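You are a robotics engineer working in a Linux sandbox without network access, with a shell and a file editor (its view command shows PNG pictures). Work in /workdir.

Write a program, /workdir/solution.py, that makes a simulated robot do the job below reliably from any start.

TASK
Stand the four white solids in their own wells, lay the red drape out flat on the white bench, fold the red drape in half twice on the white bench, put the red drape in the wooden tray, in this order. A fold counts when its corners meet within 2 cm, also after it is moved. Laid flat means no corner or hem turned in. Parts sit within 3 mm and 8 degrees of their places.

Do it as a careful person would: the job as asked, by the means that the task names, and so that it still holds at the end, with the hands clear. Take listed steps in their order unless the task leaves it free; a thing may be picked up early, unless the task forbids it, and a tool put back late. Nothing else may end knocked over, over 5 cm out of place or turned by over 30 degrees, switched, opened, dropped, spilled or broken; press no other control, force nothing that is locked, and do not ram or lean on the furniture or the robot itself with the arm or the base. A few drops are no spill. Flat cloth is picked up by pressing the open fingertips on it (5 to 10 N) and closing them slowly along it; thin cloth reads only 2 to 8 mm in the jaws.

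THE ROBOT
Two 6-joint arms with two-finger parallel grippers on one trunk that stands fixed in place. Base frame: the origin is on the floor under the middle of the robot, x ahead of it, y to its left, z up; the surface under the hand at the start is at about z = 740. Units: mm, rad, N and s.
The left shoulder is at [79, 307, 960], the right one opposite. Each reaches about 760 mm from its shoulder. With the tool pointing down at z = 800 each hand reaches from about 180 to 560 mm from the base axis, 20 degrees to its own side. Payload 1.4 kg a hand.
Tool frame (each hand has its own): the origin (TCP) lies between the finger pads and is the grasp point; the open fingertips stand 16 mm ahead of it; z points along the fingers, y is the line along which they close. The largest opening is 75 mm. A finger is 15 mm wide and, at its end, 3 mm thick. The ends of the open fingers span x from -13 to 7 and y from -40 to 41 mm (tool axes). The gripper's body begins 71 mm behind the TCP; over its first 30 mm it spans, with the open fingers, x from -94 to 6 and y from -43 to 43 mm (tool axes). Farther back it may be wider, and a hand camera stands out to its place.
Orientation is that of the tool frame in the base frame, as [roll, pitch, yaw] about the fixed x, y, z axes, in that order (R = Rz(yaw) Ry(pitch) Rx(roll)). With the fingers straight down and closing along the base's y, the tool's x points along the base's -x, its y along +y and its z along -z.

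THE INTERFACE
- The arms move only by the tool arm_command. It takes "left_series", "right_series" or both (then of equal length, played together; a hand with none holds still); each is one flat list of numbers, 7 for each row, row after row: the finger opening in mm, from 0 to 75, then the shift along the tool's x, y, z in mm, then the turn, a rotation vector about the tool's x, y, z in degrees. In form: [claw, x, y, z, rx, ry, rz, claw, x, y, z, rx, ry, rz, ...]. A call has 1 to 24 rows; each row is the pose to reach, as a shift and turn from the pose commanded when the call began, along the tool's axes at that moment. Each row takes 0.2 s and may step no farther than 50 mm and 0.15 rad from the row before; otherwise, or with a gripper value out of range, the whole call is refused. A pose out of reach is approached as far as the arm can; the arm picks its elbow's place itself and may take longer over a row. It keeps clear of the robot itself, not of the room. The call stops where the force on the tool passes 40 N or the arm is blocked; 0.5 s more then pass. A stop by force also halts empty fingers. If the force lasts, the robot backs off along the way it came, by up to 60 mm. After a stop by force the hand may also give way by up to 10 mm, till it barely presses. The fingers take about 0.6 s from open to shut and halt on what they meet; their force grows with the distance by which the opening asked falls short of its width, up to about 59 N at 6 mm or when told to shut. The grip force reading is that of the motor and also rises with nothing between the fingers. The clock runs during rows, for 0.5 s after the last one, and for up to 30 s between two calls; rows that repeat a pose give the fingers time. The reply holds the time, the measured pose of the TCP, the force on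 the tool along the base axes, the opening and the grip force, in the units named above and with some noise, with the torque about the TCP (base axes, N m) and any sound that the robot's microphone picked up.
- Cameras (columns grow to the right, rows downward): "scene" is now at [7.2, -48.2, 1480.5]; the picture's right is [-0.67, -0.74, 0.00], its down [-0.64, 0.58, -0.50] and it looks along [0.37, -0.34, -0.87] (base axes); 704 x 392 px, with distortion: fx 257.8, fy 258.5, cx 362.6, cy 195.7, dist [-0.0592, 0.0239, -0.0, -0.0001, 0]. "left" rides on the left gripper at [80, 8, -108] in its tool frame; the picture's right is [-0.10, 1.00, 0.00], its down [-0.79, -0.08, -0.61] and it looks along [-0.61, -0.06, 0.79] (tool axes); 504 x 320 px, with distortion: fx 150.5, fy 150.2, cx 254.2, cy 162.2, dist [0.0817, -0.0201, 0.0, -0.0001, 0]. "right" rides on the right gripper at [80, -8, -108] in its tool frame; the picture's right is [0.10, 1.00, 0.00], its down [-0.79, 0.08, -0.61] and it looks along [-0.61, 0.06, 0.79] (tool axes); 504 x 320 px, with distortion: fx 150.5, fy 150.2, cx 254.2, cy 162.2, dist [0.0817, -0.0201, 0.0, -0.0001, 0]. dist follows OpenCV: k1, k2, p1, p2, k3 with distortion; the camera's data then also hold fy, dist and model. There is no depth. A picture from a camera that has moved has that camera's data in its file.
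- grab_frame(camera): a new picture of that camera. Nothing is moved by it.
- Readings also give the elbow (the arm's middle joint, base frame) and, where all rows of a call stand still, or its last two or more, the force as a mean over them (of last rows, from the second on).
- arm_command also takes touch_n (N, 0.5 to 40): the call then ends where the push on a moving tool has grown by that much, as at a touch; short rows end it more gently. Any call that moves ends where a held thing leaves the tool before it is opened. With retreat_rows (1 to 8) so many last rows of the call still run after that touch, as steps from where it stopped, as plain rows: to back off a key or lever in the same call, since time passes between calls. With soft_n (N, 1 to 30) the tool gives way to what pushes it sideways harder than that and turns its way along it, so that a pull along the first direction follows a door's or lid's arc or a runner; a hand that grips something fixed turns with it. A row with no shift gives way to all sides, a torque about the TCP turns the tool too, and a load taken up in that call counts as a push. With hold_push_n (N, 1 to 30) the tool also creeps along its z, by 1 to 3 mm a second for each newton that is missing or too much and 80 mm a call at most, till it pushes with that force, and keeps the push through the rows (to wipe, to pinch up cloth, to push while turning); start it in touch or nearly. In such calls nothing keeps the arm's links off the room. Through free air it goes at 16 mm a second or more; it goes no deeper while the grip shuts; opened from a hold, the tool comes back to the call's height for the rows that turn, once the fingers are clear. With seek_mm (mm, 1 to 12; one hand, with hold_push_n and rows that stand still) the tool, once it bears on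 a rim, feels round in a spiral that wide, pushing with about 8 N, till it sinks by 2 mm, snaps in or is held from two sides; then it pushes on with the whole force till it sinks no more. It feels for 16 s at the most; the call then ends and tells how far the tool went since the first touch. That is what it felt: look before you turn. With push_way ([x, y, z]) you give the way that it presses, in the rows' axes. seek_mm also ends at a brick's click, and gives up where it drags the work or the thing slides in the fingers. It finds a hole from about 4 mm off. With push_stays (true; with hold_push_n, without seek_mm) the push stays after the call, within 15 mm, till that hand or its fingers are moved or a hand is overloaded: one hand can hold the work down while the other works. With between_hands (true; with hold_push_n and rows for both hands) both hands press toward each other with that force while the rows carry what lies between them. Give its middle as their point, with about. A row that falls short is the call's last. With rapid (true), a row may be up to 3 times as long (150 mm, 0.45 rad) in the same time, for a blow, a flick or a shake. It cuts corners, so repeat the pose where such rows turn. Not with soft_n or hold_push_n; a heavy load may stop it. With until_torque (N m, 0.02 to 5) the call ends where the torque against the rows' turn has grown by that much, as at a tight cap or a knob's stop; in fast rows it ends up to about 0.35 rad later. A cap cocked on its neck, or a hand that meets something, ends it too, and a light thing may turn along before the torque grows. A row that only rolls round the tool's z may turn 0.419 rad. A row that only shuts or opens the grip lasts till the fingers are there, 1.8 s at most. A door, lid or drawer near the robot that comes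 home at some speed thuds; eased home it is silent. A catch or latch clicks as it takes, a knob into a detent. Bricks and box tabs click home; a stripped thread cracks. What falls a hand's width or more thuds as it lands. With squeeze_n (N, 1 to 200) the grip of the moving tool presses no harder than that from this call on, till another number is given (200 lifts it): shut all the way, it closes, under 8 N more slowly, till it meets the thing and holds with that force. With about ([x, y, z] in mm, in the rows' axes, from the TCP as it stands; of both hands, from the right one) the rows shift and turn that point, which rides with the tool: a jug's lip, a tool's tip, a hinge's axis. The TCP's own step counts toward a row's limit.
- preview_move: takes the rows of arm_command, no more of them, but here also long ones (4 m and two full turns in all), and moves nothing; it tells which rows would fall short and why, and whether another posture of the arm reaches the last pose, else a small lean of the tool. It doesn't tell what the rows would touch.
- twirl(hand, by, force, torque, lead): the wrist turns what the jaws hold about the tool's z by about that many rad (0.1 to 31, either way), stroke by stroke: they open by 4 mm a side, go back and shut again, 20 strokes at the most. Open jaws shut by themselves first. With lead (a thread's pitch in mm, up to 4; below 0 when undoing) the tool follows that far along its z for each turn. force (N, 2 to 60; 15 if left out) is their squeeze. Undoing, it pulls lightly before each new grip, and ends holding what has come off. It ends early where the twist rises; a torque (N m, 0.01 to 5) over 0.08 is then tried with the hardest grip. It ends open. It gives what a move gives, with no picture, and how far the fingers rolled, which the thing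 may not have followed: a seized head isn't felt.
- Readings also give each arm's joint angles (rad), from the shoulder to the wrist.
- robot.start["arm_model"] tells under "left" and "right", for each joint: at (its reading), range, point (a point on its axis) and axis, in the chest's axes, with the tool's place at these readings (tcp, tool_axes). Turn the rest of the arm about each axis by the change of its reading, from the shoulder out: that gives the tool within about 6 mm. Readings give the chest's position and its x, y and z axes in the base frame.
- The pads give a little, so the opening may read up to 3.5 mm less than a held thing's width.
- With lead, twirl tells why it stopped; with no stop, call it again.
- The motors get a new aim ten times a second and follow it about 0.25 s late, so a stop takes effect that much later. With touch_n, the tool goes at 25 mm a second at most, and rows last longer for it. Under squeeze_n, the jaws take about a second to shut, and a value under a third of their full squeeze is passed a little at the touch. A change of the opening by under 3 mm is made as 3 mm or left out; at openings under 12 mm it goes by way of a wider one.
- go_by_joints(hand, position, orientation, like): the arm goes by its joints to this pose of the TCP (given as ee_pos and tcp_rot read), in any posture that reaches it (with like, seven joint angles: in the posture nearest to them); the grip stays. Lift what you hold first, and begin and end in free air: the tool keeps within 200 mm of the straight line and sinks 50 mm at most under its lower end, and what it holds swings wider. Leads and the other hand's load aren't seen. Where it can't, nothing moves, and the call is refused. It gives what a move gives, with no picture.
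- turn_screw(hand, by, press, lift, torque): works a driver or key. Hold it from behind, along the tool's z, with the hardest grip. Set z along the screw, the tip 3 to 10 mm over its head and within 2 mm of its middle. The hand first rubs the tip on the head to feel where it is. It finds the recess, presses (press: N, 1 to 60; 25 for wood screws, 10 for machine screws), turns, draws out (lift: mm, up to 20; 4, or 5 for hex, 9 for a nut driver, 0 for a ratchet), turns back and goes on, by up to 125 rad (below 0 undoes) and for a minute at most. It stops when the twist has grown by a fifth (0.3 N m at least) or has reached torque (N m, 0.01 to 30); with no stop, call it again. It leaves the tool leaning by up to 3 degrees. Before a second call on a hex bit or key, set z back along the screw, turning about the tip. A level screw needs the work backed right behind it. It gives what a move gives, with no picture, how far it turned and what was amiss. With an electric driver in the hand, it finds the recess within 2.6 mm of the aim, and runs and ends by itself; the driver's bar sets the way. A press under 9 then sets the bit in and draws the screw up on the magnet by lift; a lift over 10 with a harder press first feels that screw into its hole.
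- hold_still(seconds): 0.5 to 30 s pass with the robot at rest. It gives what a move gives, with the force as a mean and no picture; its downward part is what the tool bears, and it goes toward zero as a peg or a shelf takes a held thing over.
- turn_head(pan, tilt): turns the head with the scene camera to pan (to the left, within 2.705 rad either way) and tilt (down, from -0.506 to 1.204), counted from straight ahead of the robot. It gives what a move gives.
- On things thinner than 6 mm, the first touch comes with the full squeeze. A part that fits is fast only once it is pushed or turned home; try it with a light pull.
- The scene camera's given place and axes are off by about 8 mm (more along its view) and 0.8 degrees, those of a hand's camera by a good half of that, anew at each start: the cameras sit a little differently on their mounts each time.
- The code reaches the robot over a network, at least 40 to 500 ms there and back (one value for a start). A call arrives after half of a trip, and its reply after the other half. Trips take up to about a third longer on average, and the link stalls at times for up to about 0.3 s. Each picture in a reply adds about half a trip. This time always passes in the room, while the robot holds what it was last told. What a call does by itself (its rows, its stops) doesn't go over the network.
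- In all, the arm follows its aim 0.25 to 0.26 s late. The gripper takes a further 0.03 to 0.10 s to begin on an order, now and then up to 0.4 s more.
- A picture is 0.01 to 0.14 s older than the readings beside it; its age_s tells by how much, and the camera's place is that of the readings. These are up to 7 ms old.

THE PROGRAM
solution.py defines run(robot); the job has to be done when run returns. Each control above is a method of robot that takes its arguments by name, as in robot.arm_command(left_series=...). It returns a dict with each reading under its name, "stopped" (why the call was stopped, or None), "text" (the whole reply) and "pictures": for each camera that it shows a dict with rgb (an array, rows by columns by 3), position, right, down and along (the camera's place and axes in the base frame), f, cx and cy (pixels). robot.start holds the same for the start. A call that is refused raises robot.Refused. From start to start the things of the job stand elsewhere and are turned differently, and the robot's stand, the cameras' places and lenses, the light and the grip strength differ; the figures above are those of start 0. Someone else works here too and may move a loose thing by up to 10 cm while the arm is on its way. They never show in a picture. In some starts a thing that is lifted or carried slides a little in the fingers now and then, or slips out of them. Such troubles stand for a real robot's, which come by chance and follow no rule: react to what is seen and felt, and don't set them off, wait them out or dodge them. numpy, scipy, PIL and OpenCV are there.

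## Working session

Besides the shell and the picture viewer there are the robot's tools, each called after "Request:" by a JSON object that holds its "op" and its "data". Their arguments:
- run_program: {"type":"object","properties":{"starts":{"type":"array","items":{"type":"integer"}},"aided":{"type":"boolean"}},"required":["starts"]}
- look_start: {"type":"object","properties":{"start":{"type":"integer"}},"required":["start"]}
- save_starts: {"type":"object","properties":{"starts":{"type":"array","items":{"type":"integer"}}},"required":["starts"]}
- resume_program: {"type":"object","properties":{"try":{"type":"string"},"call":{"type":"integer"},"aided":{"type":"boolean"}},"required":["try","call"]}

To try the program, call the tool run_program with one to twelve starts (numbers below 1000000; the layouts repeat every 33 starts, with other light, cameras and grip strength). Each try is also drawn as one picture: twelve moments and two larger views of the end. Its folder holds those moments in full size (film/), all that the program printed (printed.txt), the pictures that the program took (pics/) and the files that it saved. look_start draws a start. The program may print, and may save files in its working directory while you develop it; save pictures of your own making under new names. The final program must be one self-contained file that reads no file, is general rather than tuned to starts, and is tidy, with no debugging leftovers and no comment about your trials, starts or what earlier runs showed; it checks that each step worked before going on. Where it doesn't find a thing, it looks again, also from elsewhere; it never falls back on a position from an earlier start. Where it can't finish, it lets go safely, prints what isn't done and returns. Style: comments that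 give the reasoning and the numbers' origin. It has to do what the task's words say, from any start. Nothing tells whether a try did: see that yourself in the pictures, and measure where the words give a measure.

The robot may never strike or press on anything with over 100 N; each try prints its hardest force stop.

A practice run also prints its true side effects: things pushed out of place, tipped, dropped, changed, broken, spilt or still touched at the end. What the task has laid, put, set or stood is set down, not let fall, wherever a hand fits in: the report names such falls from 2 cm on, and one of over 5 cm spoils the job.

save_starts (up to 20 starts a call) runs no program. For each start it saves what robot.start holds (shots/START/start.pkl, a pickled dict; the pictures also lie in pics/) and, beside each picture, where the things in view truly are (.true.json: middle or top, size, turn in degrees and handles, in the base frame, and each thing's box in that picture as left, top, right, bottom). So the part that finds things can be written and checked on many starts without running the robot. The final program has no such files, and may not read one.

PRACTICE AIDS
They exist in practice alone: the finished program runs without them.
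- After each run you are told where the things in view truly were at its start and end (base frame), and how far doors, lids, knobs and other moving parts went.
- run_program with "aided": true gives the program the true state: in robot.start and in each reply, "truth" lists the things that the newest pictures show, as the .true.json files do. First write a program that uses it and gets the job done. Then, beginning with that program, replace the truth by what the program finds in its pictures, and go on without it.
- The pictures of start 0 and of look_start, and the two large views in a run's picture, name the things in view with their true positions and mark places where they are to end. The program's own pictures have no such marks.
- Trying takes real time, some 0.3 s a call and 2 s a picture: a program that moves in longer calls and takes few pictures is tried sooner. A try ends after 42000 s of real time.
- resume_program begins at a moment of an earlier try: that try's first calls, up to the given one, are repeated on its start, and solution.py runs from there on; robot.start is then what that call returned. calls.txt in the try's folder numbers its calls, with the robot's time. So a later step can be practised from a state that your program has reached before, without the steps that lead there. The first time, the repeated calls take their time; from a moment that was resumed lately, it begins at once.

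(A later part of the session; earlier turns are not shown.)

```bash
cd /workdir; cat src/00_head.py src/70_see_drape.py src/65_room.py src/x_dev.py src/x_drape.py src/x_job.py src/x_full.py src/x_run.py
```

```text
"""Seat four solids in their wells, then spread, fold and stow a drape."""
import copy
import itertools
import re

import cv2
import numpy as np
from scipy.optimize import least_squares
from scipy.spatial.distance import cdist
from scipy.spatial.transform import Rotation
from scipy.stats import siegelslopes

BENCH_Z = 740.0
UP = np.array([0.0, 0.0, 1.0])


class Failed(Exception):
    """A step could not be done; the text says why."""


class Stopped(Failed):
    """A move ended before its last row."""


class Moved(Failed):
    """A thing is not where it was seen, or was not gripped; nothing is spoilt yet."""


def rx(a):
    c, s = np.cos(a), np.sin(a)
    return np.array([[1, 0, 0], [0, c, -s], [0, s, c]])


def ry(a):
    c, s = np.cos(a), np.sin(a)
    return np.array([[c, 0, s], [0, 1, 0], [-s, 0, c]])


def rz(a):
    c, s = np.cos(a), np.sin(a)
    return np.array([[c, -s, 0], [s, c, 0], [0, 0, 1]])


def turn_matrix(vector):
    return cv2.Rodrigues(np.asarray(vector, float))[0]


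def turn_vector(matrix):
    return cv2.Rodrigues(np.asarray(matrix, float))[0].ravel()


def norm(v):
    return np.linalg.norm(v, axis=-1)


def unit(v):
    v = np.asarray(v, float)
    return v / np.maximum(norm(v), 1e-9)[..., None]


def heading(v):
    return np.arctan2(v[1], v[0])


def level(angle):
    """The level unit vector with that heading."""
    return np.array([np.cos(angle), np.sin(angle), 0.0])


def wrap(angle, period=2 * np.pi):
    return (angle + period / 2) % period - period / 2


def at_height(p, z):
    return np.array([p[0], p[1], z], float)


def first(items):
    return items[0]
# ---------------------------------------------------------- seeing the drape

CLOTH_Z = BENCH_Z + 1.5
OUTLINE_STEP = 2.0
ZOOM = 3  # outlines are traced in a picture enlarged so many times


def cloth_mask(view):
    """The drape in the enlarged picture, cut where its colour is half blended with the ground's."""
    # This mix of the colours is near zero for white, grey, wood and blue alike.
    redness = view.colour @ np.float32([1, -2, 1])
    core = cv2.morphologyEx(np.uint8(view.red & (redness > 0.05)), cv2.MORPH_OPEN, disc(1))
    share = redness / np.maximum(cv2.dilate(cv2.blur(redness, (3, 3)), disc(2)), 0.05)
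    share = np.maximum(share * cv2.dilate(core, disc(2)), cv2.erode(core, disc(1)))
    return np.uint8(cv2.resize(share, None, fx=ZOOM, fy=ZOOM, interpolation=cv2.INTER_LINEAR) > 0.5)


def fit_line(points):
    """A point on the best line, its direction from the first point on, and the scatter about it."""
    middle = points.mean(0)
    _, spread, axes = np.linalg.svd(points - middle, full_matrices=False)
    return middle, axes[0] * np.sign(axes[0] @ (points[-1] - points[0])), spread[1] / len(points) ** 0.5


def crossing(one, other):
    """Where two fitted lines meet."""
    return one[0] + one[1] * np.linalg.lstsq(np.array([one[1], -other[1]]).T, other[0] - one[0], rcond=None)[0][0]


class Tip:
    """A place where an outline juts out, with the two edges that lead away from it."""

    def __init__(self, outline, index):
        self.index = index
        runs = [outline.run(index, way * DRAPE) for way in (1, -1)]
        # The picture's blur rounds off the first few millimetres.
        lines = [fit_line(run[3:22]) for run in runs]
        _, self.hems, scatters = zip(*lines)
        self.angle = np.arccos(np.clip(np.dot(*self.hems), -1, 1))
        self.bluntness = norm(crossing(*lines) - runs[0][0])
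        self.p = crossing(*lines) if self.bluntness < 7 else runs[0][0]
        self.scatter = max(scatters)
        self.lengths = [self.smooth_length(run) for run in runs]
        inside = self.p + np.mgrid[8:41:4, 8:41:4].reshape(2, -1).T @ np.array(self.hems)
        self.roughness = np.log(sample(outline.view.grey, outline.view.project(inside)) + 0.02).std()
        doubts = [(self.angle - np.pi / 2) / 0.2, self.bluntness / 10, self.scatter / 1.0, self.roughness / 0.1,
                  60 / sum(self.lengths)]
        self.cornerness = 1 / (1 + np.square(doubts).sum() ** 2)

    @staticmethod
    def smooth_length(run):
        """How far an edge goes on without a kink."""
        ways = unit(run[10:] - run[3:-7])
        kinks = np.append((ways[7:] * ways[:-7]).sum(1) < np.cos(0.4), True)
        return (kinks.argmax() + 12) * OUTLINE_STEP


class Outline:
    """The drape's outline in a view, as points on the bench, anticlockwise."""

    def __init__(self, view):
        self.view = view
        contours = cv2.findContours(cloth_mask(view), cv2.RETR_EXTERNAL, cv2.CHAIN_APPROX_NONE)[0]
        contour = max(contours, key=cv2.contourArea, default=())
        if len(contour) < 60 * ZOOM:
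            raise Failed("the drape is not to be seen")
        points = view.on_plane((contour[:, 0] + 0.5) / ZOOM - 0.5, CLOTH_Z)
        points = np.clip(np.mean([np.roll(points, k, 0) for k in range(-2, 3)], 0), -1200, 1200)
        area = cv2.contourArea(np.float32(points[:, :2]), oriented=True)
        points, self.area = points[::1 if area > 0 else -1], abs(area)
        way = np.cumsum(norm(points - np.roll(points, 1, 0)))
        stops = np.arange(0, way[-1], OUTLINE_STEP)
        self.points = np.array([np.interp(stops, way, k, period=way[-1]) for k in points.T]).T

    def run(self, index, length):
        """The points from index on for so many mm, clockwise if that is below zero."""
        steps = np.sign(length) * np.arange(abs(length) / OUTLINE_STEP)
        return self.points[(index + steps.astype(int)) % len(self.points)]

    def tips(self):
        ahead, behind = (unit(np.roll(self.points, k, 0) - self.points) for k in (-9, 9))
        turn = np.arctan2(np.cross(ahead, behind)[:, 2], -(ahead * behind).sum(1))
        sharpest = turn >= np.max([np.roll(turn, k) for k in range(-9, 10)], 0)
        seen = sample(cv2.erode(self.view.open, disc(2)), self.view.project(self.points)) > 0
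        return [Tip(self, i) for i in np.flatnonzero(sharpest & seen & (turn > 0.45))]

    def end(self, way):
        """The tip that lies farthest that way."""
        return Tip(self, (self.points @ way).argmax())

    def lack(self, place):
        """How far a place lies outside the outline."""
        return -cv2.pointPolygonTest(np.float32(self.points[:, :2]), tuple(place[:2]), True)

    def agreement(self, view, place):
        """How well another view agrees on the cloth round a place: its overlap over the union."""
        spots = at_height(place, CLOTH_Z) + np.mgrid[-90:91:6, -90:91:6, 0:1].reshape(3, -1).T
        (was_red, was_bare), (is_red, is_bare) = (sample(np.dstack([v.red & v.open, v.bench]), v.project(spots)).T
                                                  for v in (self.view, view))
        overlap = (was_red & is_red).sum() + 1
        return overlap / (overlap + (was_red & is_bare | was_bare & is_red).sum())

    def offset(self, view, place):
        """By how much another view shows the edges round a place shifted."""
        out = np.cross(unit(np.roll(self.points, -4, 0) - np.roll(self.points, 4, 0)), UP)
        near, steps = norm(self.points - place).argsort()[:120], np.arange(-18, 19)
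        pixels = view.project(self.points[near, None] + steps[:, None] * out[near, None])
        red, bare = sample(view.red & view.open, pixels) > 0, sample(view.bench, pixels) > 0
        clear = red[:, :2].all(1) & bare[:, -2:].all(1) & ((red | bare).sum(1) > len(steps) - 5)
        normals, misses = out[near][clear, :2], (red.sum(1) - bare.sum(1))[clear] / 2
        fit = least_squares(lambda shift: np.append(normals @ shift - misses, shift / 2), np.zeros(2), loss="soft_l1")
        return np.append(fit.x, 0)

    def bare(self, frame):
        """The points that have the bench beside them, not a hand, and the outward normals there, in a frame."""
        out = np.cross(unit(np.roll(self.points, -4, 0) - np.roll(self.points, 4, 0)), UP)
        bare = sample(self.view.bench, self.view.project(self.points + 10 * out)) > 0
        return (self.points[bare] - frame.p) @ frame.R, out[bare] @ frame.R

    def find_end(self, guess, width):
        """The frame in the middle of a straight end of the drape, x pointing away from the cloth.

        Hands may hide the corners, so it is fitted to the end's edge and to the side edges next to it.
        """
        frame = guess
        for reach in (75, 25, 10):
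            (x, y, _), (ahead, aside, _) = (table.T for table in self.bare(frame))
            on_end = (ahead > 0.85) & (abs(x) < reach) & (abs(y) < width / 2 + reach)
            if on_end.sum() < width / 4 / OUTLINE_STEP:
                raise Failed("the end of the drape does not lie where it should")
            slope, shift = siegelslopes(x[on_end], y[on_end])
            near = abs(x - shift - slope * y + 50) < 40
            offsets = [(y + slope * (x - shift - slope * y) - side * width / 2)[near & (side * aside > 0.85)]
                       for side in (1, -1)]
            offsets = [np.median(o[abs(o) < reach]) for o in offsets if (abs(o) < reach).sum() > 5]
            if not offsets:
                raise Failed("the sides of the drape are hidden")
            middle = np.mean(offsets)
            frame = frame.at(frame.place(np.array([shift + slope * middle, middle, 0])), frame.R @ rz(-np.arctan(slope)))
        return frame


class Quad:
    """Four corners fitted to an outline, anticlockwise from the far left one as seen along yaw."""

    def __init__(self, outline, yaw):
        self.outline = outline
        box = cv2.boxPoints(cv2.minAreaRect(np.float32(outline.points[:, :2])))
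        ways = sorted(box - box.mean(0), key=lambda way: (heading(way) - yaw) % (2 * np.pi))
        # Each corner is the point that lies farthest out between the box's two sides there.
        ends = [(outline.points[:, :2] @ (unit(way - ways[i - 1]) + unit(way - ways[i - 3]))).argmax()
                for i, way in enumerate(ways)]
        runs = [outline.run(a, max(30, (b - a) % len(outline.points)) * OUTLINE_STEP)
                for a, b in zip(ends, np.roll(ends, -1))]
        # The sides' ends are left out, so that a corner that is turned in is found where it belongs.
        self.corners = np.array([crossing(*(fit_line(run[len(run) // 9:len(run) * 2 // 5])
                                            for run in (runs[i - 1][::-1], runs[i]))) for i in range(4)])
        sides = np.roll(self.corners, -1, 0) - self.corners
        self.p, self.lengths, self.out = self.corners.mean(0), norm(sides), np.cross(unit(sides), UP)
        self.middles = self.corners + sides / 2
        self.blunt = np.array([outline.lack(corner) for corner in self.corners])
        self.waves = np.array([abs((run[len(run) // 9:-len(run) // 9] - corner) @ out).max()
                               for run, corner, out in zip(runs, self.corners, self.out)])
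        print("   quad", self.p[:2], "len", self.lengths, "blunt", self.blunt, "waves", self.waves, "area %.3f" % (outline.area / DRAPE ** 2))  # dev
# ---------------------------------------------------------------- making room

DRAPE = 395.0  # the side of the square drape
SHEET = Prism("drape", 4, DRAPE, 0.1)
LAY_REACH = 740.0    # from a shoulder to a corner over which the hand can still hold the drape up
NEAREST_X = 214.0    # nearer than this, the robot's beam keeps an upright hand from the hem
ROOM = 30.0          # wanted round the flat drape, which lands within 20 mm of its aim
FINGER_ROOM = 45.0   # wanted beside an edge that is to be pinched


def pinched(margin, ample):
    """A cost that is zero for an ample margin, 1 for none and infinite for less."""
    return np.inf if margin < 0 else max(0.0, 1 - margin / ample) ** 2


def site_cost(cell, site):
    """How bad a place is for the flat drape; its x axis is the way in which the drape is drawn out."""
    corners = site.place(site.corners[:4])
    reaches = norm((corners - np.repeat([cell.left.shoulder, cell.right.shoulder], 2, 0))[:, :2])
    cost = 2 * pinched(LAY_REACH - reaches.max(), 110) + pinched(corners[:, 0].min() - NEAREST_X, 25)
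    if cost == np.inf:
        return cost
    beside_holder = room_round(site, [cell.holder]) - ROOM / 2
    # The tray is easy to shift; the filled holder is left alone if at all possible.
    return (cost + pinched(cell.edge_gap(corners).min() - 8, ROOM) + pinched(cell.wall_gap(corners, 0) - 40, ROOM)
            + pinched(room_round(site, [cell.board]) - 8, ROOM) + 1.5 * site.yaw ** 2
            + min(pinched(beside_holder, 40), 1.5 + abs(beside_holder) / 25)
            + max(0.0, FINGER_ROOM - room_round(site, [cell.tray])) / 300)


def can_slide(cell, thing, goal):
    """Whether the holder or the tray gets straight to a pose without meeting anything, and stands firm there."""
    others, corners, turn = cell.neighbours(thing), goal.place(goal.corners), wrap(goal.yaw - thing.yaw)
    least = min(8.0, room_round(thing, others) - 1)
    return cell.edge_gap(corners).min() > -thing.across / 9 and cell.wall_gap(corners, 0) > 20 and all(
        room_round(thing.at(thing.p + t * (goal.p - thing.p), rz(t * turn) @ thing.R), others) > least
        for t in (1, 0.75, 0.5, 0.25))


def free_places(cell, thing, within):
    """The poses on the bench to which the holder or the tray can slide, the nearest first."""
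    steps = np.arange(-15, 16) * within / 15
    turns = (0.0, wrap(cell.bench.yaw - thing.yaw, np.pi / 2))[:1 + (thing is cell.tray)]
    for x, y, turn in sorted(itertools.product(steps, steps, turns), key=lambda m: np.hypot(*m[:2]) + 150 * abs(m[2])):
        goal = thing.at(thing.p + [x, y, 0], rz(turn) @ thing.R)
        if can_slide(cell, thing, goal):
            yield goal


def nearest_place(cell, thing, within, suits):
    """The nearest free place that suits and to which a hand can bring the thing, or None."""
    if suits(thing):
        return thing
    tried = []
    for goal in free_places(cell, thing, within):
        if all(norm(goal.p - p) > within / 8 for p in tried) and suits(goal):
            if cell.shift_plan(thing, goal)[0] > 0:
                return goal
            tried.append(goal.p)
            if len(tried) == 6:
                break
    return None


def plan_site(cell):
    """Where to lay the drape out, and where the holder and the tray must stand for that."""
    sites = [SHEET.at([x, y, BENCH_Z], rz(np.radians(yaw)))
             for x, y, yaw in itertools.product(range(390, 521, 10), range(-450, 451, 10), range(-30, 31, 5))]
    tried = []
    for cost, site in sorted(((site_cost(cell, site), site) for site in sites), key=first):
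        if cost == np.inf:
            break
        if all(norm(site.p - p) > 15 for p in tried):
            tried.append(site.p)
            goals = {thing: nearest_place(cell, thing, within, lambda goal: room_round(goal, [site]) > least(goal))
                     for thing, within, least in ((cell.holder, 180, lambda goal: ROOM / (1 + (goal is cell.holder))),
                                                  (cell.tray, 260, lambda goal: FINGER_ROOM))}
            if all(goals.values()):
                print("site", site.p[:2], round(np.degrees(site.yaw)), "%.2f" % cost, len(tried), [(goal.p - thing.p)[:2] for thing, goal in goals.items()])  # dev
                return site, goals
    raise Failed("there is no room to lay the drape out")


def clear_site(cell, site):
    """The site if it is still free, else a new one, with the holder and the tray shifted off it."""
    if site and room_round(site, [cell.holder, cell.tray]) > 5:
        return site
    site, goals = plan_site(cell)
    for thing, goal in goals.items():
        cell.shift(thing, goal)
    return site
import os, pickle, time, traceback
np.set_printoptions(precision=1, suppress=True, linewidth=170)
T0, LIMIT = time.time(), 3300
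_log = open("log.txt", "w")
_texts = open("texts.txt", "w")
def print(*a):
    _log.write(" ".join(map(str, a)).replace(".0,", ",").replace(".0]", "]") + "\n"); _log.flush()
TRUTH, SPY = {}, []
START = int(os.getcwd().split("start")[-1].split("_")[0]) if "start" in os.getcwd() else -1
def show(view, things, tag, points=(), scale=2):
    im = cv2.resize(np.clip(view.colour[..., ::-1] * 215, 0, 255).astype(np.uint8), None, fx=scale, fy=scale, interpolation=cv2.INTER_CUBIC)
    sets = [t.place(t.edges(view.p)[0]) for t in things if t] + [np.reshape(p, (-1, 3)) for p in points]
    for P, col in zip(sets, itertools.cycle([(0, 255, 0), (255, 0, 0), (0, 255, 255), (255, 0, 255), (255, 255, 0)])):
        for u in view.project(P):
            if abs(u).max() < 5000: cv2.circle(im, tuple(int(round(16 * ((x + .5) * scale - .5))) for x in u), 16 if len(P) > 8 else 40, col, -1, cv2.LINE_AA, 4)
    name = "dbg_%03d_%s" % (SPY[0].calls, tag); cv2.imwrite(name + ".jpg", im)
    v = copy.copy(view); v.evidence = {}; v.colour = v.colour.astype(np.float16); v.grey = None
    pickle.dump(dict(view={k: x for k, x in v.__dict__.items() if k != "camera"}, things=[(t.name, t.p, t.R) for t in things if t], points=points, truth=dict(TRUTH)), open(name + ".pkl", "wb"))
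def miss(solid):
    t = next((t for n, t in TRUTH.items() if n.endswith(solid.name) and "centre" in t), None)
    return t and "vs truth %s tilt %.0f/%d" % (solid.p - t["centre"], np.degrees(np.arccos(min(1, solid.R[2, 2]))), t["tilt"])
class Spy:
    """Counts calls and keeps the truth."""
    def __init__(self, robot):
        self._r = robot; self.start = robot.start; self.Refused = robot.Refused; self.calls = 0; self.truth = TRUTH; SPY.append(self); self._see(robot.start)
    def _see(self, r):
        self.truth.update({t["name"]: t for t in r.get("truth") or []})
    def __getattr__(self, name):
        f = getattr(self._r, name)
        def call(**kw):
            if time.time() - T0 > LIMIT: raise TimeoutError("dev limit")
            self.calls += 1; r = f(**kw); self._see(r)
            _texts.write("%d %s %r\n" % (self.calls, name, {k: v for k, v in r.items() if k in ("text", "stopped")})); _texts.flush()
            return r
        return call
def run(robot):
    try: main(Spy(robot))
    except Exception: print(traceback.format_exc())
    print("real %.0f cpu %.0f" % (time.time() - T0, time.process_time()))
def drape(tag=""):
    d = TRUTH.get("red drape")
    if d: print("DRAPE", tag, d["own_corners"], "open", d["lies_open"], "top", d["top_z"], "call", SPY[0].calls, "real %.0f" % (time.time() - T0))
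def keep(cell, **more):
    g = cell.first_glance, cell.robot, cell.reply; cell.first_glance = cell.robot = cell.reply = None
    def plain(o):
        if isinstance(o, (Arm, Camera, Prism)): return {k: v for k, v in o.__dict__.items() if k != "arm"}
    pickle.dump(dict(arms=[plain(a) for a in cell.arms], cams=[plain(c) for c in cell.cameras.values()], things={k: plain(getattr(cell, k)) for k in ("holder", "tray", "board", "bench")},
                     solids={k: (s.p, s.R) for k, s in cell.solids.items()}, seated=cell.seated, homes={k: (s.p, s.R) for k, s in cell.homes.items()}, more=more), open("keep_%03d.pkl" % SPY[0].calls, "wb"))
    cell.first_glance, cell.robot, cell.reply = g
def restore(robot, run, call):
    d = pickle.load(open("/workdir/runs/%s/keep_%03d.pkl" % (run, call), "rb")); robot.calls = call
    robot.start = dict(pickle.load(open("/workdir/shots/0/start.pkl", "rb")), **{k: v for k, v in robot.start.items() if k != "pictures"})
    c = Cell(robot)
    for o, s in zip(c.arms + list(c.cameras.values()), d["arms"] + d["cams"]): o.__dict__.update(s)
    for k, s in d["things"].items(): o = copy.copy(HOLDER); o.__dict__.update(s); setattr(c, k, o)
    shapes = {s.name: s for s in SOLIDS + [HOLDER, TRAY]}
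    c.solids = {k: shapes[k].at(*v) for k, v in d["solids"].items()}; c.homes = {k: shapes[k].at(*v) for k, v in d["homes"].items()}; c.seated = d["seated"]
    return c, d["more"]
def own(): return np.array(TRUTH["red drape"]["own_corners"], float) * [1, 1, 0] + BENCH_Z * UP
def variant():
    v = open("/tmp/variants").read().split("\n"); open("/tmp/variants", "w").write("\n".join(v[1:])); print("VARIANT", v[0]); return eval("dict(%s)" % v[0])
def tips(cell): print("     tips", *[fingertips(a.pose) for a in cell.arms if a.claw == 0], [a.width for a in cell.arms if a.claw == 0])
def is_corner(p): return "red drape" in TRUTH and "".join(str(i) for i, d in enumerate(norm(own() - p)) if d < 25)
def gaps(n, R):
    """Where the corners lie from the lowest one, in axes R (x toward the free hems)."""
    if "red drape" not in TRUTH: return
    o = np.array(TRUTH["red drape"]["own_corners"], float) @ R
    if n == 1:
        o = o[np.argsort(-o[:, 1])]; pairs = [p[np.argsort(p[:, 2])] for p in (o[:2], o[2:])]
        print("GAPS1", *[(p[1] - p[0]).round() for p in pairs], "worst %.0f" % max(norm(p[1] - p[0]) for p in pairs))
    else:
        o = o[np.argsort(o[:, 2])]; print("GAPS%d" % n, *(o[1:] - o[0]).round(), "worst %.0f xy %.0f" % (cdist(o, o).max(), cdist(o[:, :2], o[:, :2]).max()))
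def inframe(cell, f):
    if "red drape" in TRUTH: print("   FRAME corners", *((np.array(TRUTH["red drape"]["own_corners"]) - f.p) @ f.R).round(), "tips", *[((fingertips(a.pose) - f.p) @ f.R).round() for a in cell.arms if a.claw == 0])
def layers(spine):
    if "red drape" in TRUTH:
        o = np.array(TRUTH["red drape"]["own_corners"], float) @ rz(heading(-spine))
        print("GAPS3", *(o - o.mean(0)).round(), "worst %.0f" % cdist(o, o).max())
FRAME = []
def trace(cell, tag, frame=None, look=None):
    """Corners in their own order, in a frame."""
    if frame is not None: FRAME[:] = [frame]
    if "red drape" not in TRUTH: return
    f = FRAME[0]
    if look is not False: show(cell.look(*([look] if look else [])), [], tag)
    o = (np.array(TRUTH["red drape"]["own_corners"], float) - f.p) @ f.R
    s = lambda v: ",".join("%d" % round(x) for x in v)
    print("T", tag, "x", s(o[:, 0]), "y", s(o[:, 1]), "z", s(o[:, 2]), "top %d" % (TRUTH["red drape"]["top_z"] - 740), *["tip %s w%.1f" % (s((fingertips(a.pose) - f.p) @ f.R), a.width) for a in cell.arms if a.pose[0][2] < 800 or a.claw == 0],
          "WORST %d" % cdist(o, o).max() if cdist(o, o).max() < 100 else "")
def sides(tag):
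    if "red drape" not in TRUTH: return
    d = TRUTH["red drape"]; o = np.array(d["own_corners"], float); s = norm(o - np.roll(o, -1, 0))
    v = s.round() if tag == "flat" else np.sort(s)[:2].round() if tag == "fold1" else round(cdist(o, o).max())
    print("RESULT", tag, v, "z", o[:, 2] - 740, "top", d["top_z"] - 740, "open", d["lies_open"], "call", SPY[0].calls, "real %.0f" % (time.time() - T0))
def unseated(cell):
    """Practice without the first step: the solids on the board are obstacles."""
    if not cell.seated:
        for s in SOLIDS:
            t = next((t for n, t in TRUTH.items() if n.endswith(s.name) and "centre" in t), None)
            if t: cell.solids[s.name] = s.at(np.array(t["centre"], float))


def main(robot):
    globals().update(ATTEMPTS=1, ROUNDS=6, LIMIT=1900)
    exec(dict(l.split(" ", 1) for l in open("/tmp/bystart").read().strip().split("\n")).get(str(START), ""), globals())
    job = Job(robot); job.seating.run = job.seating.finish = lambda: unseated(job.cell); job.put_back = lambda thing: None
    try: job.run()
    finally: print("DONE", job.done, "calls", robot.calls)


def main(robot):
    v = variant(); exec(v.get("x", ""), globals())
    c, more = restore(robot, v["run"], v["call"]); unseated(c)
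    job = Job.__new__(Job); job.cell = c; job.hands = Hands(c); job.spreading = Spreading(job.hands); job.spreading.site = SHEET.at(*more["site"])
    job.spreading.by_hem = more.get("by_hem", 0)
    if "site" in v: job.spreading.site.p[:2] = v["site"]
    f = Folding(job.hands, job.spreading.site); spine = more.get("yaw", 0)
    if "e" in v["do"]: h = job.hands; L, R = c.arms; globals().update(locals()); exec(open("/tmp/exp.py").read(), globals())
    if "s" in v["do"]: job.spreading.run()
    if "1" in v["do"]: job.persist(f.first)
    if "2" in v["do"]: spine = job.persist(f.second)
    if "f" in v["do"]: spine = f.finish(more["yaw"])
    if "l" in v["do"]:
        for a, (b, t) in zip(c.arms, more["hands"]): job.hands.bearing[a], job.hands.tilt[a], job.hands.held[a] = b, t, None
        f.lay(STRIP.at(*more["goal"]), more["span"], HALF - 22)
    if "t" in v["do"]: job.persist(Stowing(job.hands, spine).run)
    if "b" in v["do"]: job.put_back(c.tray); trace(c, "back", c.tray, False)


def main(robot):
    globals().update(ATTEMPTS=1, ROUNDS=14)
    job = Job(robot)
    try: job.run()
    finally: print("DONE", job.done, "calls", robot.calls)


def main(robot):
    v = variant(); exec(v.get("x", ""), globals())
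    c, more = restore(robot, v["run"], v["call"]); h = Hands(c); L, R = c.arms
    exec(open("/tmp/exp.py").read(), {**globals(), **locals()})
```

```bash
cd /workdir; cat src/20_motion.py
```

```text
# -------------------------------------------------------------------- motion

# The joints are springs (N m per rad) with dry friction: each comes to rest
# short of its aim by DEAD_BAND, half the width of its hysteresis loop.
STIFFNESS = np.array([80.0, 80.0, 80.0, 10.0, 10.0, 10.0])
DEAD_BAND = np.radians([0.3, 1.45, 1.0, 0.8, 0.65, 0.55])
# Behind the motor, each link trails by the play of its gear.
GEAR_PLAY = np.radians([0.14, 0.08, 0.04, 0.04, 0.07, 0.08])
JITTER = np.radians(0.15)  # the scatter of where a joint comes to rest
ROW_MM, ROW_RAD, CALL_ROWS = 48.0, 0.145, 24  # just inside arm_command's limits
ARMS_APART = 25.0  # each arm may trail its command by some 10 mm
DETOURS = sorted(itertools.product(range(0, 121, 20), range(-60, 121, 20)), key=lambda d: np.hypot(*d))
LIFT = 95.0  # how far a hand comes straight down and goes straight up
CLEAR_Z = BENCH_Z + 115  # a hand above this passes over everything on the bench


def spread_over(knots, count, way=None):
    """So many even steps through knots that lie so far along a way; the first knot is left out."""
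    way = np.arange(len(knots)) if way is None else way
    return np.array([np.interp(np.linspace(0, way[-1], count + 1)[1:], way, k) for k in np.transpose(knots)]).T


class Arm:
    """One arm: what it was told, what it reads, and how its readings err."""

    def __init__(self, hand, reading):
        self.hand, self.shoulder = hand, SHOULDER[hand]
        self.ahead = inverse(hand, self.shoulder + [300, 0, -100], tool_turn(0))
        self.set_error(np.zeros(12))
        self.wall = level(0), 1000.0  # the way to the wall behind the bench and its distance, once they are known
        self.update(reading)
        self.told, self.claw = self.read, OPEN  # the pose that the next rows count from
        self.forget_aim()

    def forget_aim(self):
        self.drag = np.zeros(6)  # the way that each joint last moved, -1 to 1
        self.aim = self.q        # the true joint angles that are aimed at
        self.push = np.zeros(3)  # the force that the tool is asked to exert
        self.trim = np.zeros(6)  # what settling has added to the command

    def set_error(self, error):
        """Six joint offsets, then a shift and a turn of the whole arm.

        The shift is counted at a tool ahead of the shoulder, where it is least.
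        """
        self.error, self.offset, self.turn = error, error[:6], turn_matrix(error[9:])
        read, true = (forward(self.hand, self.ahead + d)[0] for d in (0, self.offset))
        self.shift = read + error[6:9] - self.turn @ true

    def tool(self, q):
        """The true pose of the tool at true joint angles."""
        p, R = forward(self.hand, q)
        return self.turn @ p + self.shift, self.turn @ R

    def joints(self, p, R):
        return inverse(self.hand, (p - self.shift) @ self.turn, self.turn.T @ R)

    def update(self, reading):
        turn = Rotation.from_euler("xyz", reading[self.hand + "_tcp_rot"]).as_matrix()
        self.read = (np.array(reading[self.hand + "_ee_pos"], float), turn)
        self.width = float(reading[self.hand + "_width"])
        self.force = np.array(reading[self.hand + "_contact_force"], float)

    @property
    def q(self):
        return inverse(self.hand, *self.read) + self.offset - GEAR_PLAY * self.drag

    @property
    def pose(self):
        return self.tool(self.q)

    @property
    def goal(self):
        return self.tool(self.aim)

    def leeways(self, p, R):
        """About the radians left to the joint stops, to singular elbow, wrist and shoulder, to robot, wall and bench."""
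        q = self.joints(p, R)
        short = norm(self.tool(q)[0] - p) if q[2] <= ELBOW_STRAIGHT else 0.0
        centres, radii = p + OPEN_HAND[:, :3] @ R.T, OPEN_HAND[:, 3]
        # Within 0.35 rad of a straight elbow, its friction alone reads as 40 N and stops the arm.
        return np.append(np.minimum(q - self.offset - Q_LOW, Q_HIGH + self.offset - q),
                         [0.5 * (q[2] - ELBOW_STRAIGHT - 0.35) - short / 100, 1.25 - abs(q[4] - np.pi / 2),
                          (norm((p - R @ HAND - self.shoulder)[:2]) - 45) / 300,
                          (body_gap(self.hand, q - self.offset) - 10) / 150,
                          (self.wall[1] - centres @ self.wall[0] - radii).min() / 200,
                          (centres[:, 2] - radii - BENCH_Z)[BEHIND_FINGERS].min() / 70])

    def leeway(self, p, R):
        return self.leeways(p, R).min()

    def line(self, p, R=None, step=30.0, rows=1, start=None):
        """Joint rows that take the tool along a straight line."""
        p0, R0 = start or self.goal
        turn = turn_vector(R0.T @ (R0 if R is None else R))
        n = int(np.ceil(max(rows, norm(p - p0) / step, norm(turn) * 280 / step)))
        return [self.joints(p0 + t * (p - p0), R0 @ turn_matrix(t * turn))
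                for t in np.arange(1, n + 1) / n]

    def swing(self, p, R, floor=CLEAR_Z, step=40.0):
        """Joint rows to a pose: by the joints, but over floor and round the robot itself."""
        def cleared(q):
            place, turn = self.tool(q)
            lowest = (place[2] + OPEN_HAND[:, :3] @ turn[2] - OPEN_HAND[:, 3]).min()
            place = place + max(0.0, floor - lowest) * UP
            out = level(heading(place - self.shoulder))
            for rise, away in DETOURS:
                if self.leeway(place + rise * UP + away * out, turn) > enough:
                    return self.joints(place + rise * UP + away * out, turn)
            return q

        enough = min(0.08, self.leeway(p, R), self.leeway(*self.goal)) - 0.01
        end = self.joints(p, R)
        knots = np.array([self.aim, *map(cleared, np.linspace(self.aim, end, 25)), end])
        poses = [self.tool(q) for q in knots]
        way = np.cumsum([0] + [max(norm(b[0] - a[0]), 300 * norm(turn_vector(a[1].T @ b[1])), 1e-3)
                               for a, b in zip(poses, poses[1:])])
        self.trim = np.zeros(6)
        return spread_over(knots, int(np.ceil(way[-1] / step)), way)

    def order(self, q, push):
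        """The pose to command so that the joints come to q and the tool exerts push."""
        self.drag = np.clip(self.drag + (q - self.aim) / 0.002, -1, 1)
        self.aim, self.push = q, push
        points, _, p, _ = chain(self.hand, q)
        band = DEAD_BAND.copy()
        # The shoulder's friction grows with its load, so with the wrist's reach.
        band[1] *= 0.55 + 0.45 * norm((points[3] - points[1])[:2]) / 380
        spring = jacobian(self.hand, q)[:3].T @ push / 1000 / STIFFNESS
        told = q - self.offset + self.drag * (band + GEAR_PLAY) + spring + self.trim
        told[2] = max(told[2], ELBOW_STRAIGHT + 0.1)
        return forward(self.hand, np.clip(told, Q_LOW + 0.04, Q_HIGH - 0.04))

    def make_up(self):
        """Add to the command what each joint still lacks, where that is more than its jitter."""
        lack = self.aim - self.q
        matters = abs(lack) > JITTER + GEAR_PLAY
        # A joint that has gone too far must cross its dead band again, and then tends to jump.
        back = matters & (lack * self.drag < 0)
        self.trim += matters * lack - back * np.sign(lack) * 2 * JITTER
        self.drag = np.where(matters, np.sign(lack), self.drag)


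def in_short_rows(tracks):
    """The same tracks, with rows put in wherever a step is longer than arm_command takes."""
    rows = {arm: [arm.told] for arm in tracks}
    for poses in zip(*tracks.values()):
        steps = [(p - old[-1][0], turn_vector(old[-1][1].T @ R), claw)
                 for (p, R, claw), old in zip(poses, rows.values())]
        parts = int(max(max(norm(shift) / ROW_MM, norm(turn) / ROW_RAD) for shift, turn, _ in steps)) + 1
        for (shift, turn, claw), old in zip(steps, rows.values()):
            p, R = old[-1][:2]
            old += [(p + t * shift, R @ turn_matrix(t * turn), claw) for t in np.arange(1, parts + 1) / parts]
    return {arm: old[1:] for arm, old in rows.items()}


class Rig:
    """The robot with its two arms."""

    def __init__(self, robot):
        self.robot = robot
        self.left, self.right = self.arms = [Arm(hand, robot.start) for hand in SIDE]
        self.reply = robot.start

    def note(self, reply):
        self.reply = reply
        for arm in self.arms:
            arm.update(reply)

    def wait(self, seconds):
        self.note(self.robot.hold_still(seconds=seconds))

    def play(self, paths, claw=None, push=(0, 0, 0), rest=2):
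        """Run joint rows ({arm: rows}) while the opening and the push ramp to new values, for all or by arm.

        The wrists need two rows of rest to catch up.
        """
        n = max(len(path) for path in paths.values())
        tracks = {arm: [] for arm in paths}
        for arm, path in paths.items():
            claw0, push0 = arm.claw, arm.push
            claw1, push1 = (value[arm] if isinstance(value, dict) else value for value in (claw, push))
            claw1 = claw0 if claw1 is None else claw1
            for t, q in zip(np.arange(1, n + 1) / n, spread_over([arm.aim, *path], n)):
                pose = arm.order(q, push0 + t * (np.asarray(push1) - push0))
                opening = claw0 + t * (claw1 - claw0)
                # To narrow openings the fingers go by way of a wider one, which would ruck the cloth up.
                tracks[arm].append((*pose, opening * (opening > 13)))
            tracks[arm] += tracks[arm][-1:] * rest
        self.follow(tracks)

    def follow(self, tracks):
        """Command poses ({arm: [(place, turn, opening)]}), call after call.

        A joint that sticks in its dead band can stop a call as blocked, and a change in a pinched
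        fold as a lost load. These are worth going on after, as is a joint that grazes its end.
        """
        stops = 0
        while any(tracks.values()):
            tracks = in_short_rows(tracks)
            done = min(CALL_ROWS, *map(len, tracks.values()))
            series = {}
            for arm, track in tracks.items():
                p0, R0 = arm.told
                series[arm.hand + "_series"] = [
                    float(x) for p, R, claw in track[:done]
                    for x in (np.clip(claw, 0, OPEN), *(R0.T @ (p - p0)), *np.degrees(turn_vector(R0.T @ R)))]
            self.note(self.robot.arm_command(**series))
            short = re.search(".*out of reach.*", self.reply["text"])
            trouble = self.reply["stopped"] or (short and short[0])
            if trouble:
                print("  !", trouble[:150], [a.width for a in tracks])  # dev
                row = re.search(r"row (\d+)", trouble)
                done, stops = min(done, int(row[1])) if row else done, stops + 1 + ("outside" in trouble)
            for arm, track in tracks.items():
                arm.told, arm.claw = track[done - 1][:2], track[done - 1][2]
                if trouble:
                    self.resync(arm)
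            if trouble and (stops > 3 or not re.search("blocked|left the|at its end|this posture", trouble)):
                for arm in tracks:
                    arm.forget_aim()
                raise Stopped(trouble)
            tracks = {arm: track[done - bool(trouble and not short):] for arm, track in tracks.items()}

    def resync(self, arm):
        """Make the commanded pose known again by commanding the present one in the base frame."""
        p, R = arm.told = arm.read
        try:
            self.note(self.robot.go_by_joints(
                hand=arm.hand, position=p.tolist(),
                orientation=Rotation.from_matrix(R).as_euler("xyz").tolist(),
                like=list(self.reply[arm.hand + "_joint angles"])))
        except self.robot.Refused as refusal:
            print("The commanded pose is taken from the reading:", refusal)

    def move(self, arm, p, R=None, step=30.0, **options):
        self.play({arm: arm.line(p, R, step)}, **options)

    def stay(self, arms, rows, **options):
        """Rows in which only the opening or the push changes."""
        self.play({arm: [arm.aim] * rows for arm in arms}, **options)

    def settle(self, arms, within=2.5, tries=3):
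        """Correct the command till the tools read within so many mm of their goals."""
        for _ in range(tries):
            off = [arm for arm in arms if norm(arm.pose[0] - arm.goal[0]) > within]
            if not off:
                return
            for arm in off:
                arm.make_up()
            self.stay(off, 2, rest=0)

    def travel(self, arm, p, R, floor=CLEAR_Z, **options):
        self.travel_all({arm: (p, R)}, floor, **options)

    def travel_all(self, poses, floor=CLEAR_Z, **options):
        """Swing arms to poses ({arm: pose}), bowing outward or one after the other if that keeps them apart."""
        def gaps(rows):
            return np.array([arms_gap(*(dict(zip(rows, row)).get(arm, arm.aim) for arm in self.arms))
                             for row in zip(*rows.values())])

        paths = {arm: [arm.aim, *arm.swing(*pose, floor)] for arm, pose in poses.items()}
        n, choices = max(map(len, paths.values())) - 1, []
        bow = np.outer(np.minimum(1, 2 * np.sin(np.linspace(0, np.pi, n + 1)[1:])), [-1, 0, 0, 0, 0, 0])
        enough = min(ARMS_APART, *gaps({arm: (path[0], path[-1]) for arm, path in paths.items()})) - 2
        for aside, late in itertools.product((0.0, 0.15, 0.3, 0.5, 0.7), (None, *paths)[:2 * len(paths) - 1]):
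            rows = {arm: spread_over(path, n) + aside * bow for arm, path in paths.items()}
            if aside and min(arm.leeway(*arm.tool(q)) for arm in rows for q in rows[arm]) < 0:
                continue
            if late:
                rows = {arm: np.pad(rows[arm], [(n, 0) if arm is late else (0, n), (0, 0)], "edge") for arm in rows}
            choices.append((gaps(rows).min(), rows))
            if choices[-1][0] > enough:
                break
        self.play(max(choices, key=first)[1], **options)

    def let_go(self, arms, claw):
        """Ease the push, open and rise from where the hands truly are."""
        poses = {arm: arm.pose for arm in arms}
        for arm in arms:
            arm.trim = np.zeros(6)
        self.play({arm: arm.line(*pose) for arm, pose in poses.items()}, rest=1)
        self.stay(arms, 3, claw=claw, rest=1)
        self.play({arm: arm.line(p + np.clip(CLEAR_Z + 45 - p[2], 0, LIFT) * UP, step=12)
                   for arm, (p, _) in poses.items()})

    def back_off(self, arms):
        """After a stop: take the hands a little up and toward their shoulders, as far as they go."""
        for arm in arms:
            arm.forget_aim()
            try:
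                back = at_height(arm.shoulder - arm.goal[0], 0)
                self.move(arm, arm.goal[0] + (norm(back) - 300) / 5 * unit(back) + 40 * UP, step=20)
            except Stopped as trouble:
                print(f"The {arm.hand} hand is held up: {trouble}")

    def park(self, arms, tries=4):
        """Swing arms, folded short, to their own sides, out of the scene camera's way."""
        poses = {}
        for arm in arms:
            yaw = -SIDE[arm.hand] * np.radians(118)
            place = arm.shoulder + 210 * level(yaw) + 20 * UP
            if norm(arm.goal[0] - place) > 30:
                poses[arm] = place, tool_turn(yaw)
        try:
            if poses:
                self.travel_all(poses)
        except Stopped:
            if tries == 1:
                raise
            self.back_off(poses)
            self.park(arms, tries - 1)
```

```bash
cd /workdir; cat tools/r.sh; cat tools/b.sh; cat tools/seq.py; ls runs | tail -30; ls runs/147_start8 | head -80
```

```text
#!/bin/bash
# r.sh N... : outcome lines of runs
cd /workdir; for n in "$@"; do for d in runs/${n}_*; do echo "== $d lays $(grep -c '   stretch' $d/log.txt) strokes $(grep -c '   ironed' $d/log.txt) looks $(grep -c '^DRAPE spread' $d/log.txt)"; grep -E "^RESULT|^real|Error|again|anew|Giving|Letting|^  !|^DONE|does not|Putting" $d/log.txt | sed 's/RESULT //; s/\. / /g; s/\.\]/]/g; s/  */ /g; s/; the commanded.*//' | cut -c1-140; done; done; date
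#!/bin/bash
# b.sh [extra files]: concatenates src/NN_*.py and the extras into solution.py
cd /workdir; python3 - "$@" <<'P'
import sys,glob
fs=sorted(glob.glob('src/[0-9]*.py'))+['src/'+a for a in sys.argv[1:]]
s='\n\n\n'.join(open(f).read().strip('\n') for f in fs)+'\n'
if len(sys.argv)==1: s=''.join(l for l in s.splitlines(True) if not l.rstrip().endswith('# dev'))
compile(s,'solution.py','exec');open('solution.py','w').write(s);print(len(s.splitlines()),'lines')
P
date
"""seq.py px run starts...: one row of top views per start, labelled with the action that followed"""
import sys,re
exec(open('/workdir/tools/lib.py').read())
px,half=int(sys.argv[1]),270; rows=[]
for s in sys.argv[3:]:
    d='/workdir/runs/%s_start%s'%(sys.argv[2],s); ims=[]; parts=open(d+'/log.txt').read().split('DRAPE spread')[1:]
    for k,f in enumerate(sorted(glob.glob(d+'/dbg_*spread.pkl'),key=lambda f:int(f.split('_')[-2]))):
        v,_,_,T=load_dbg(f); o=np.array(T['red drape']['own_corners'],float) if 'red drape' in T else []
        P=Outline(v).points; c=(P.max(0)+P.min(0))/2
        g=np.linspace(half,-half,px); G=np.dstack([*np.meshgrid(g,g,indexing='ij'),np.zeros((px,px))])+c
        im=np.uint8(np.clip(sample(v.colour,v.project(G))[...,::-1],0,1.15)**.8*225).copy()
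        at=lambda p: tuple(int(x) for x in ((c[:2]-p[:2])[[1,0]]/half+1)*px/2)
        for i,p in enumerate(o): cv2.circle(im,at(p),2,[(0,255,0),(255,0,0),(0,255,255),(255,255,0)][i],-1)
        t=parts[k].split('RESULT flat')[0] if k<len(parts) else ''
        for m in re.finditer(r'agreement \S+ (\w+) \[\s*(\S+)\s+(\S+?)\s*\] \[\s*(\S+)',t):
            p=np.array([float(m[2]),float(m[3])]); w=level(np.radians(float(m[4])+90))[:2]; cv2.circle(im,at(p),4,(0,0,0),1); cv2.line(im,at(p-20*w),at(p+20*w),(0,0,0),1)
        act="iron" if 'ironed' in t else 'HEM' if 'T set' in t else 'out' if 'stretch' in t else '-'
        cv2.putText(im,'%s/%s %s %s'%(s,f.split('_')[-2],act,' '.join(re.findall(r'widths (\[.*?\])',t)).replace(' ','')),(2,11),0,.38,(0,90,0)); ims.append(im)
    rows.append(ims)
n=min(8,max(map(len,rows))); rows=[r[i:i+n] for r in rows for i in range(0,len(r),n)]
cv2.imwrite('/workdir/v/a.png',np.vstack([np.hstack(r+[np.zeros((px,px,3),np.uint8)]*(n-len(r))) for r in rows]))
144_start2
144_start20
144_start22
144_start3
144_start4
144_start5
144_start6
144_start8
144_start9
145_start0
145_start1
145_start11
145_start12
145_start2
145_start3
145_start4
145_start6
145_start8
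145_start9
146_start11
147_start0
147_start1
147_start11
147_start12
147_start2
147_start3
147_start4
147_start6
147_start8
147_start9
calls.txt
dbg_058_spread.jpg
dbg_058_spread.pkl
dbg_063_over.jpg
dbg_063_over.pkl
dbg_086_spread.jpg
dbg_086_spread.pkl
dbg_091_over.jpg
dbg_091_over.pkl
dbg_124_spread.jpg
dbg_124_spread.pkl
dbg_130_over.jpg
dbg_130_over.pkl
dbg_140_shut.jpg
dbg_140_shut.pkl
dbg_147_hang.jpg
dbg_147_hang.pkl
dbg_153_folded.jpg
dbg_153_folded.pkl
dbg_159_over.jpg
dbg_159_over.pkl
dbg_174_over.jpg
dbg_174_over.pkl
dbg_184_shut.jpg
dbg_184_shut.pkl
dbg_190_hang.jpg
dbg_190_hang.pkl
dbg_196_folded.jpg
dbg_196_folded.pkl
dbg_197_stow.jpg
dbg_197_stow.pkl
dbg_201_over.jpg
dbg_201_over.pkl
film
film.png
keep_043.pkl
keep_058.pkl
keep_086.pkl
keep_124.pkl
keep_147.pkl
keep_153.pkl
keep_166.pkl
keep_190.pkl
keep_196.pkl
keep_197.pkl
log.txt
pics
printed.txt
solution.py
texts.txt
```

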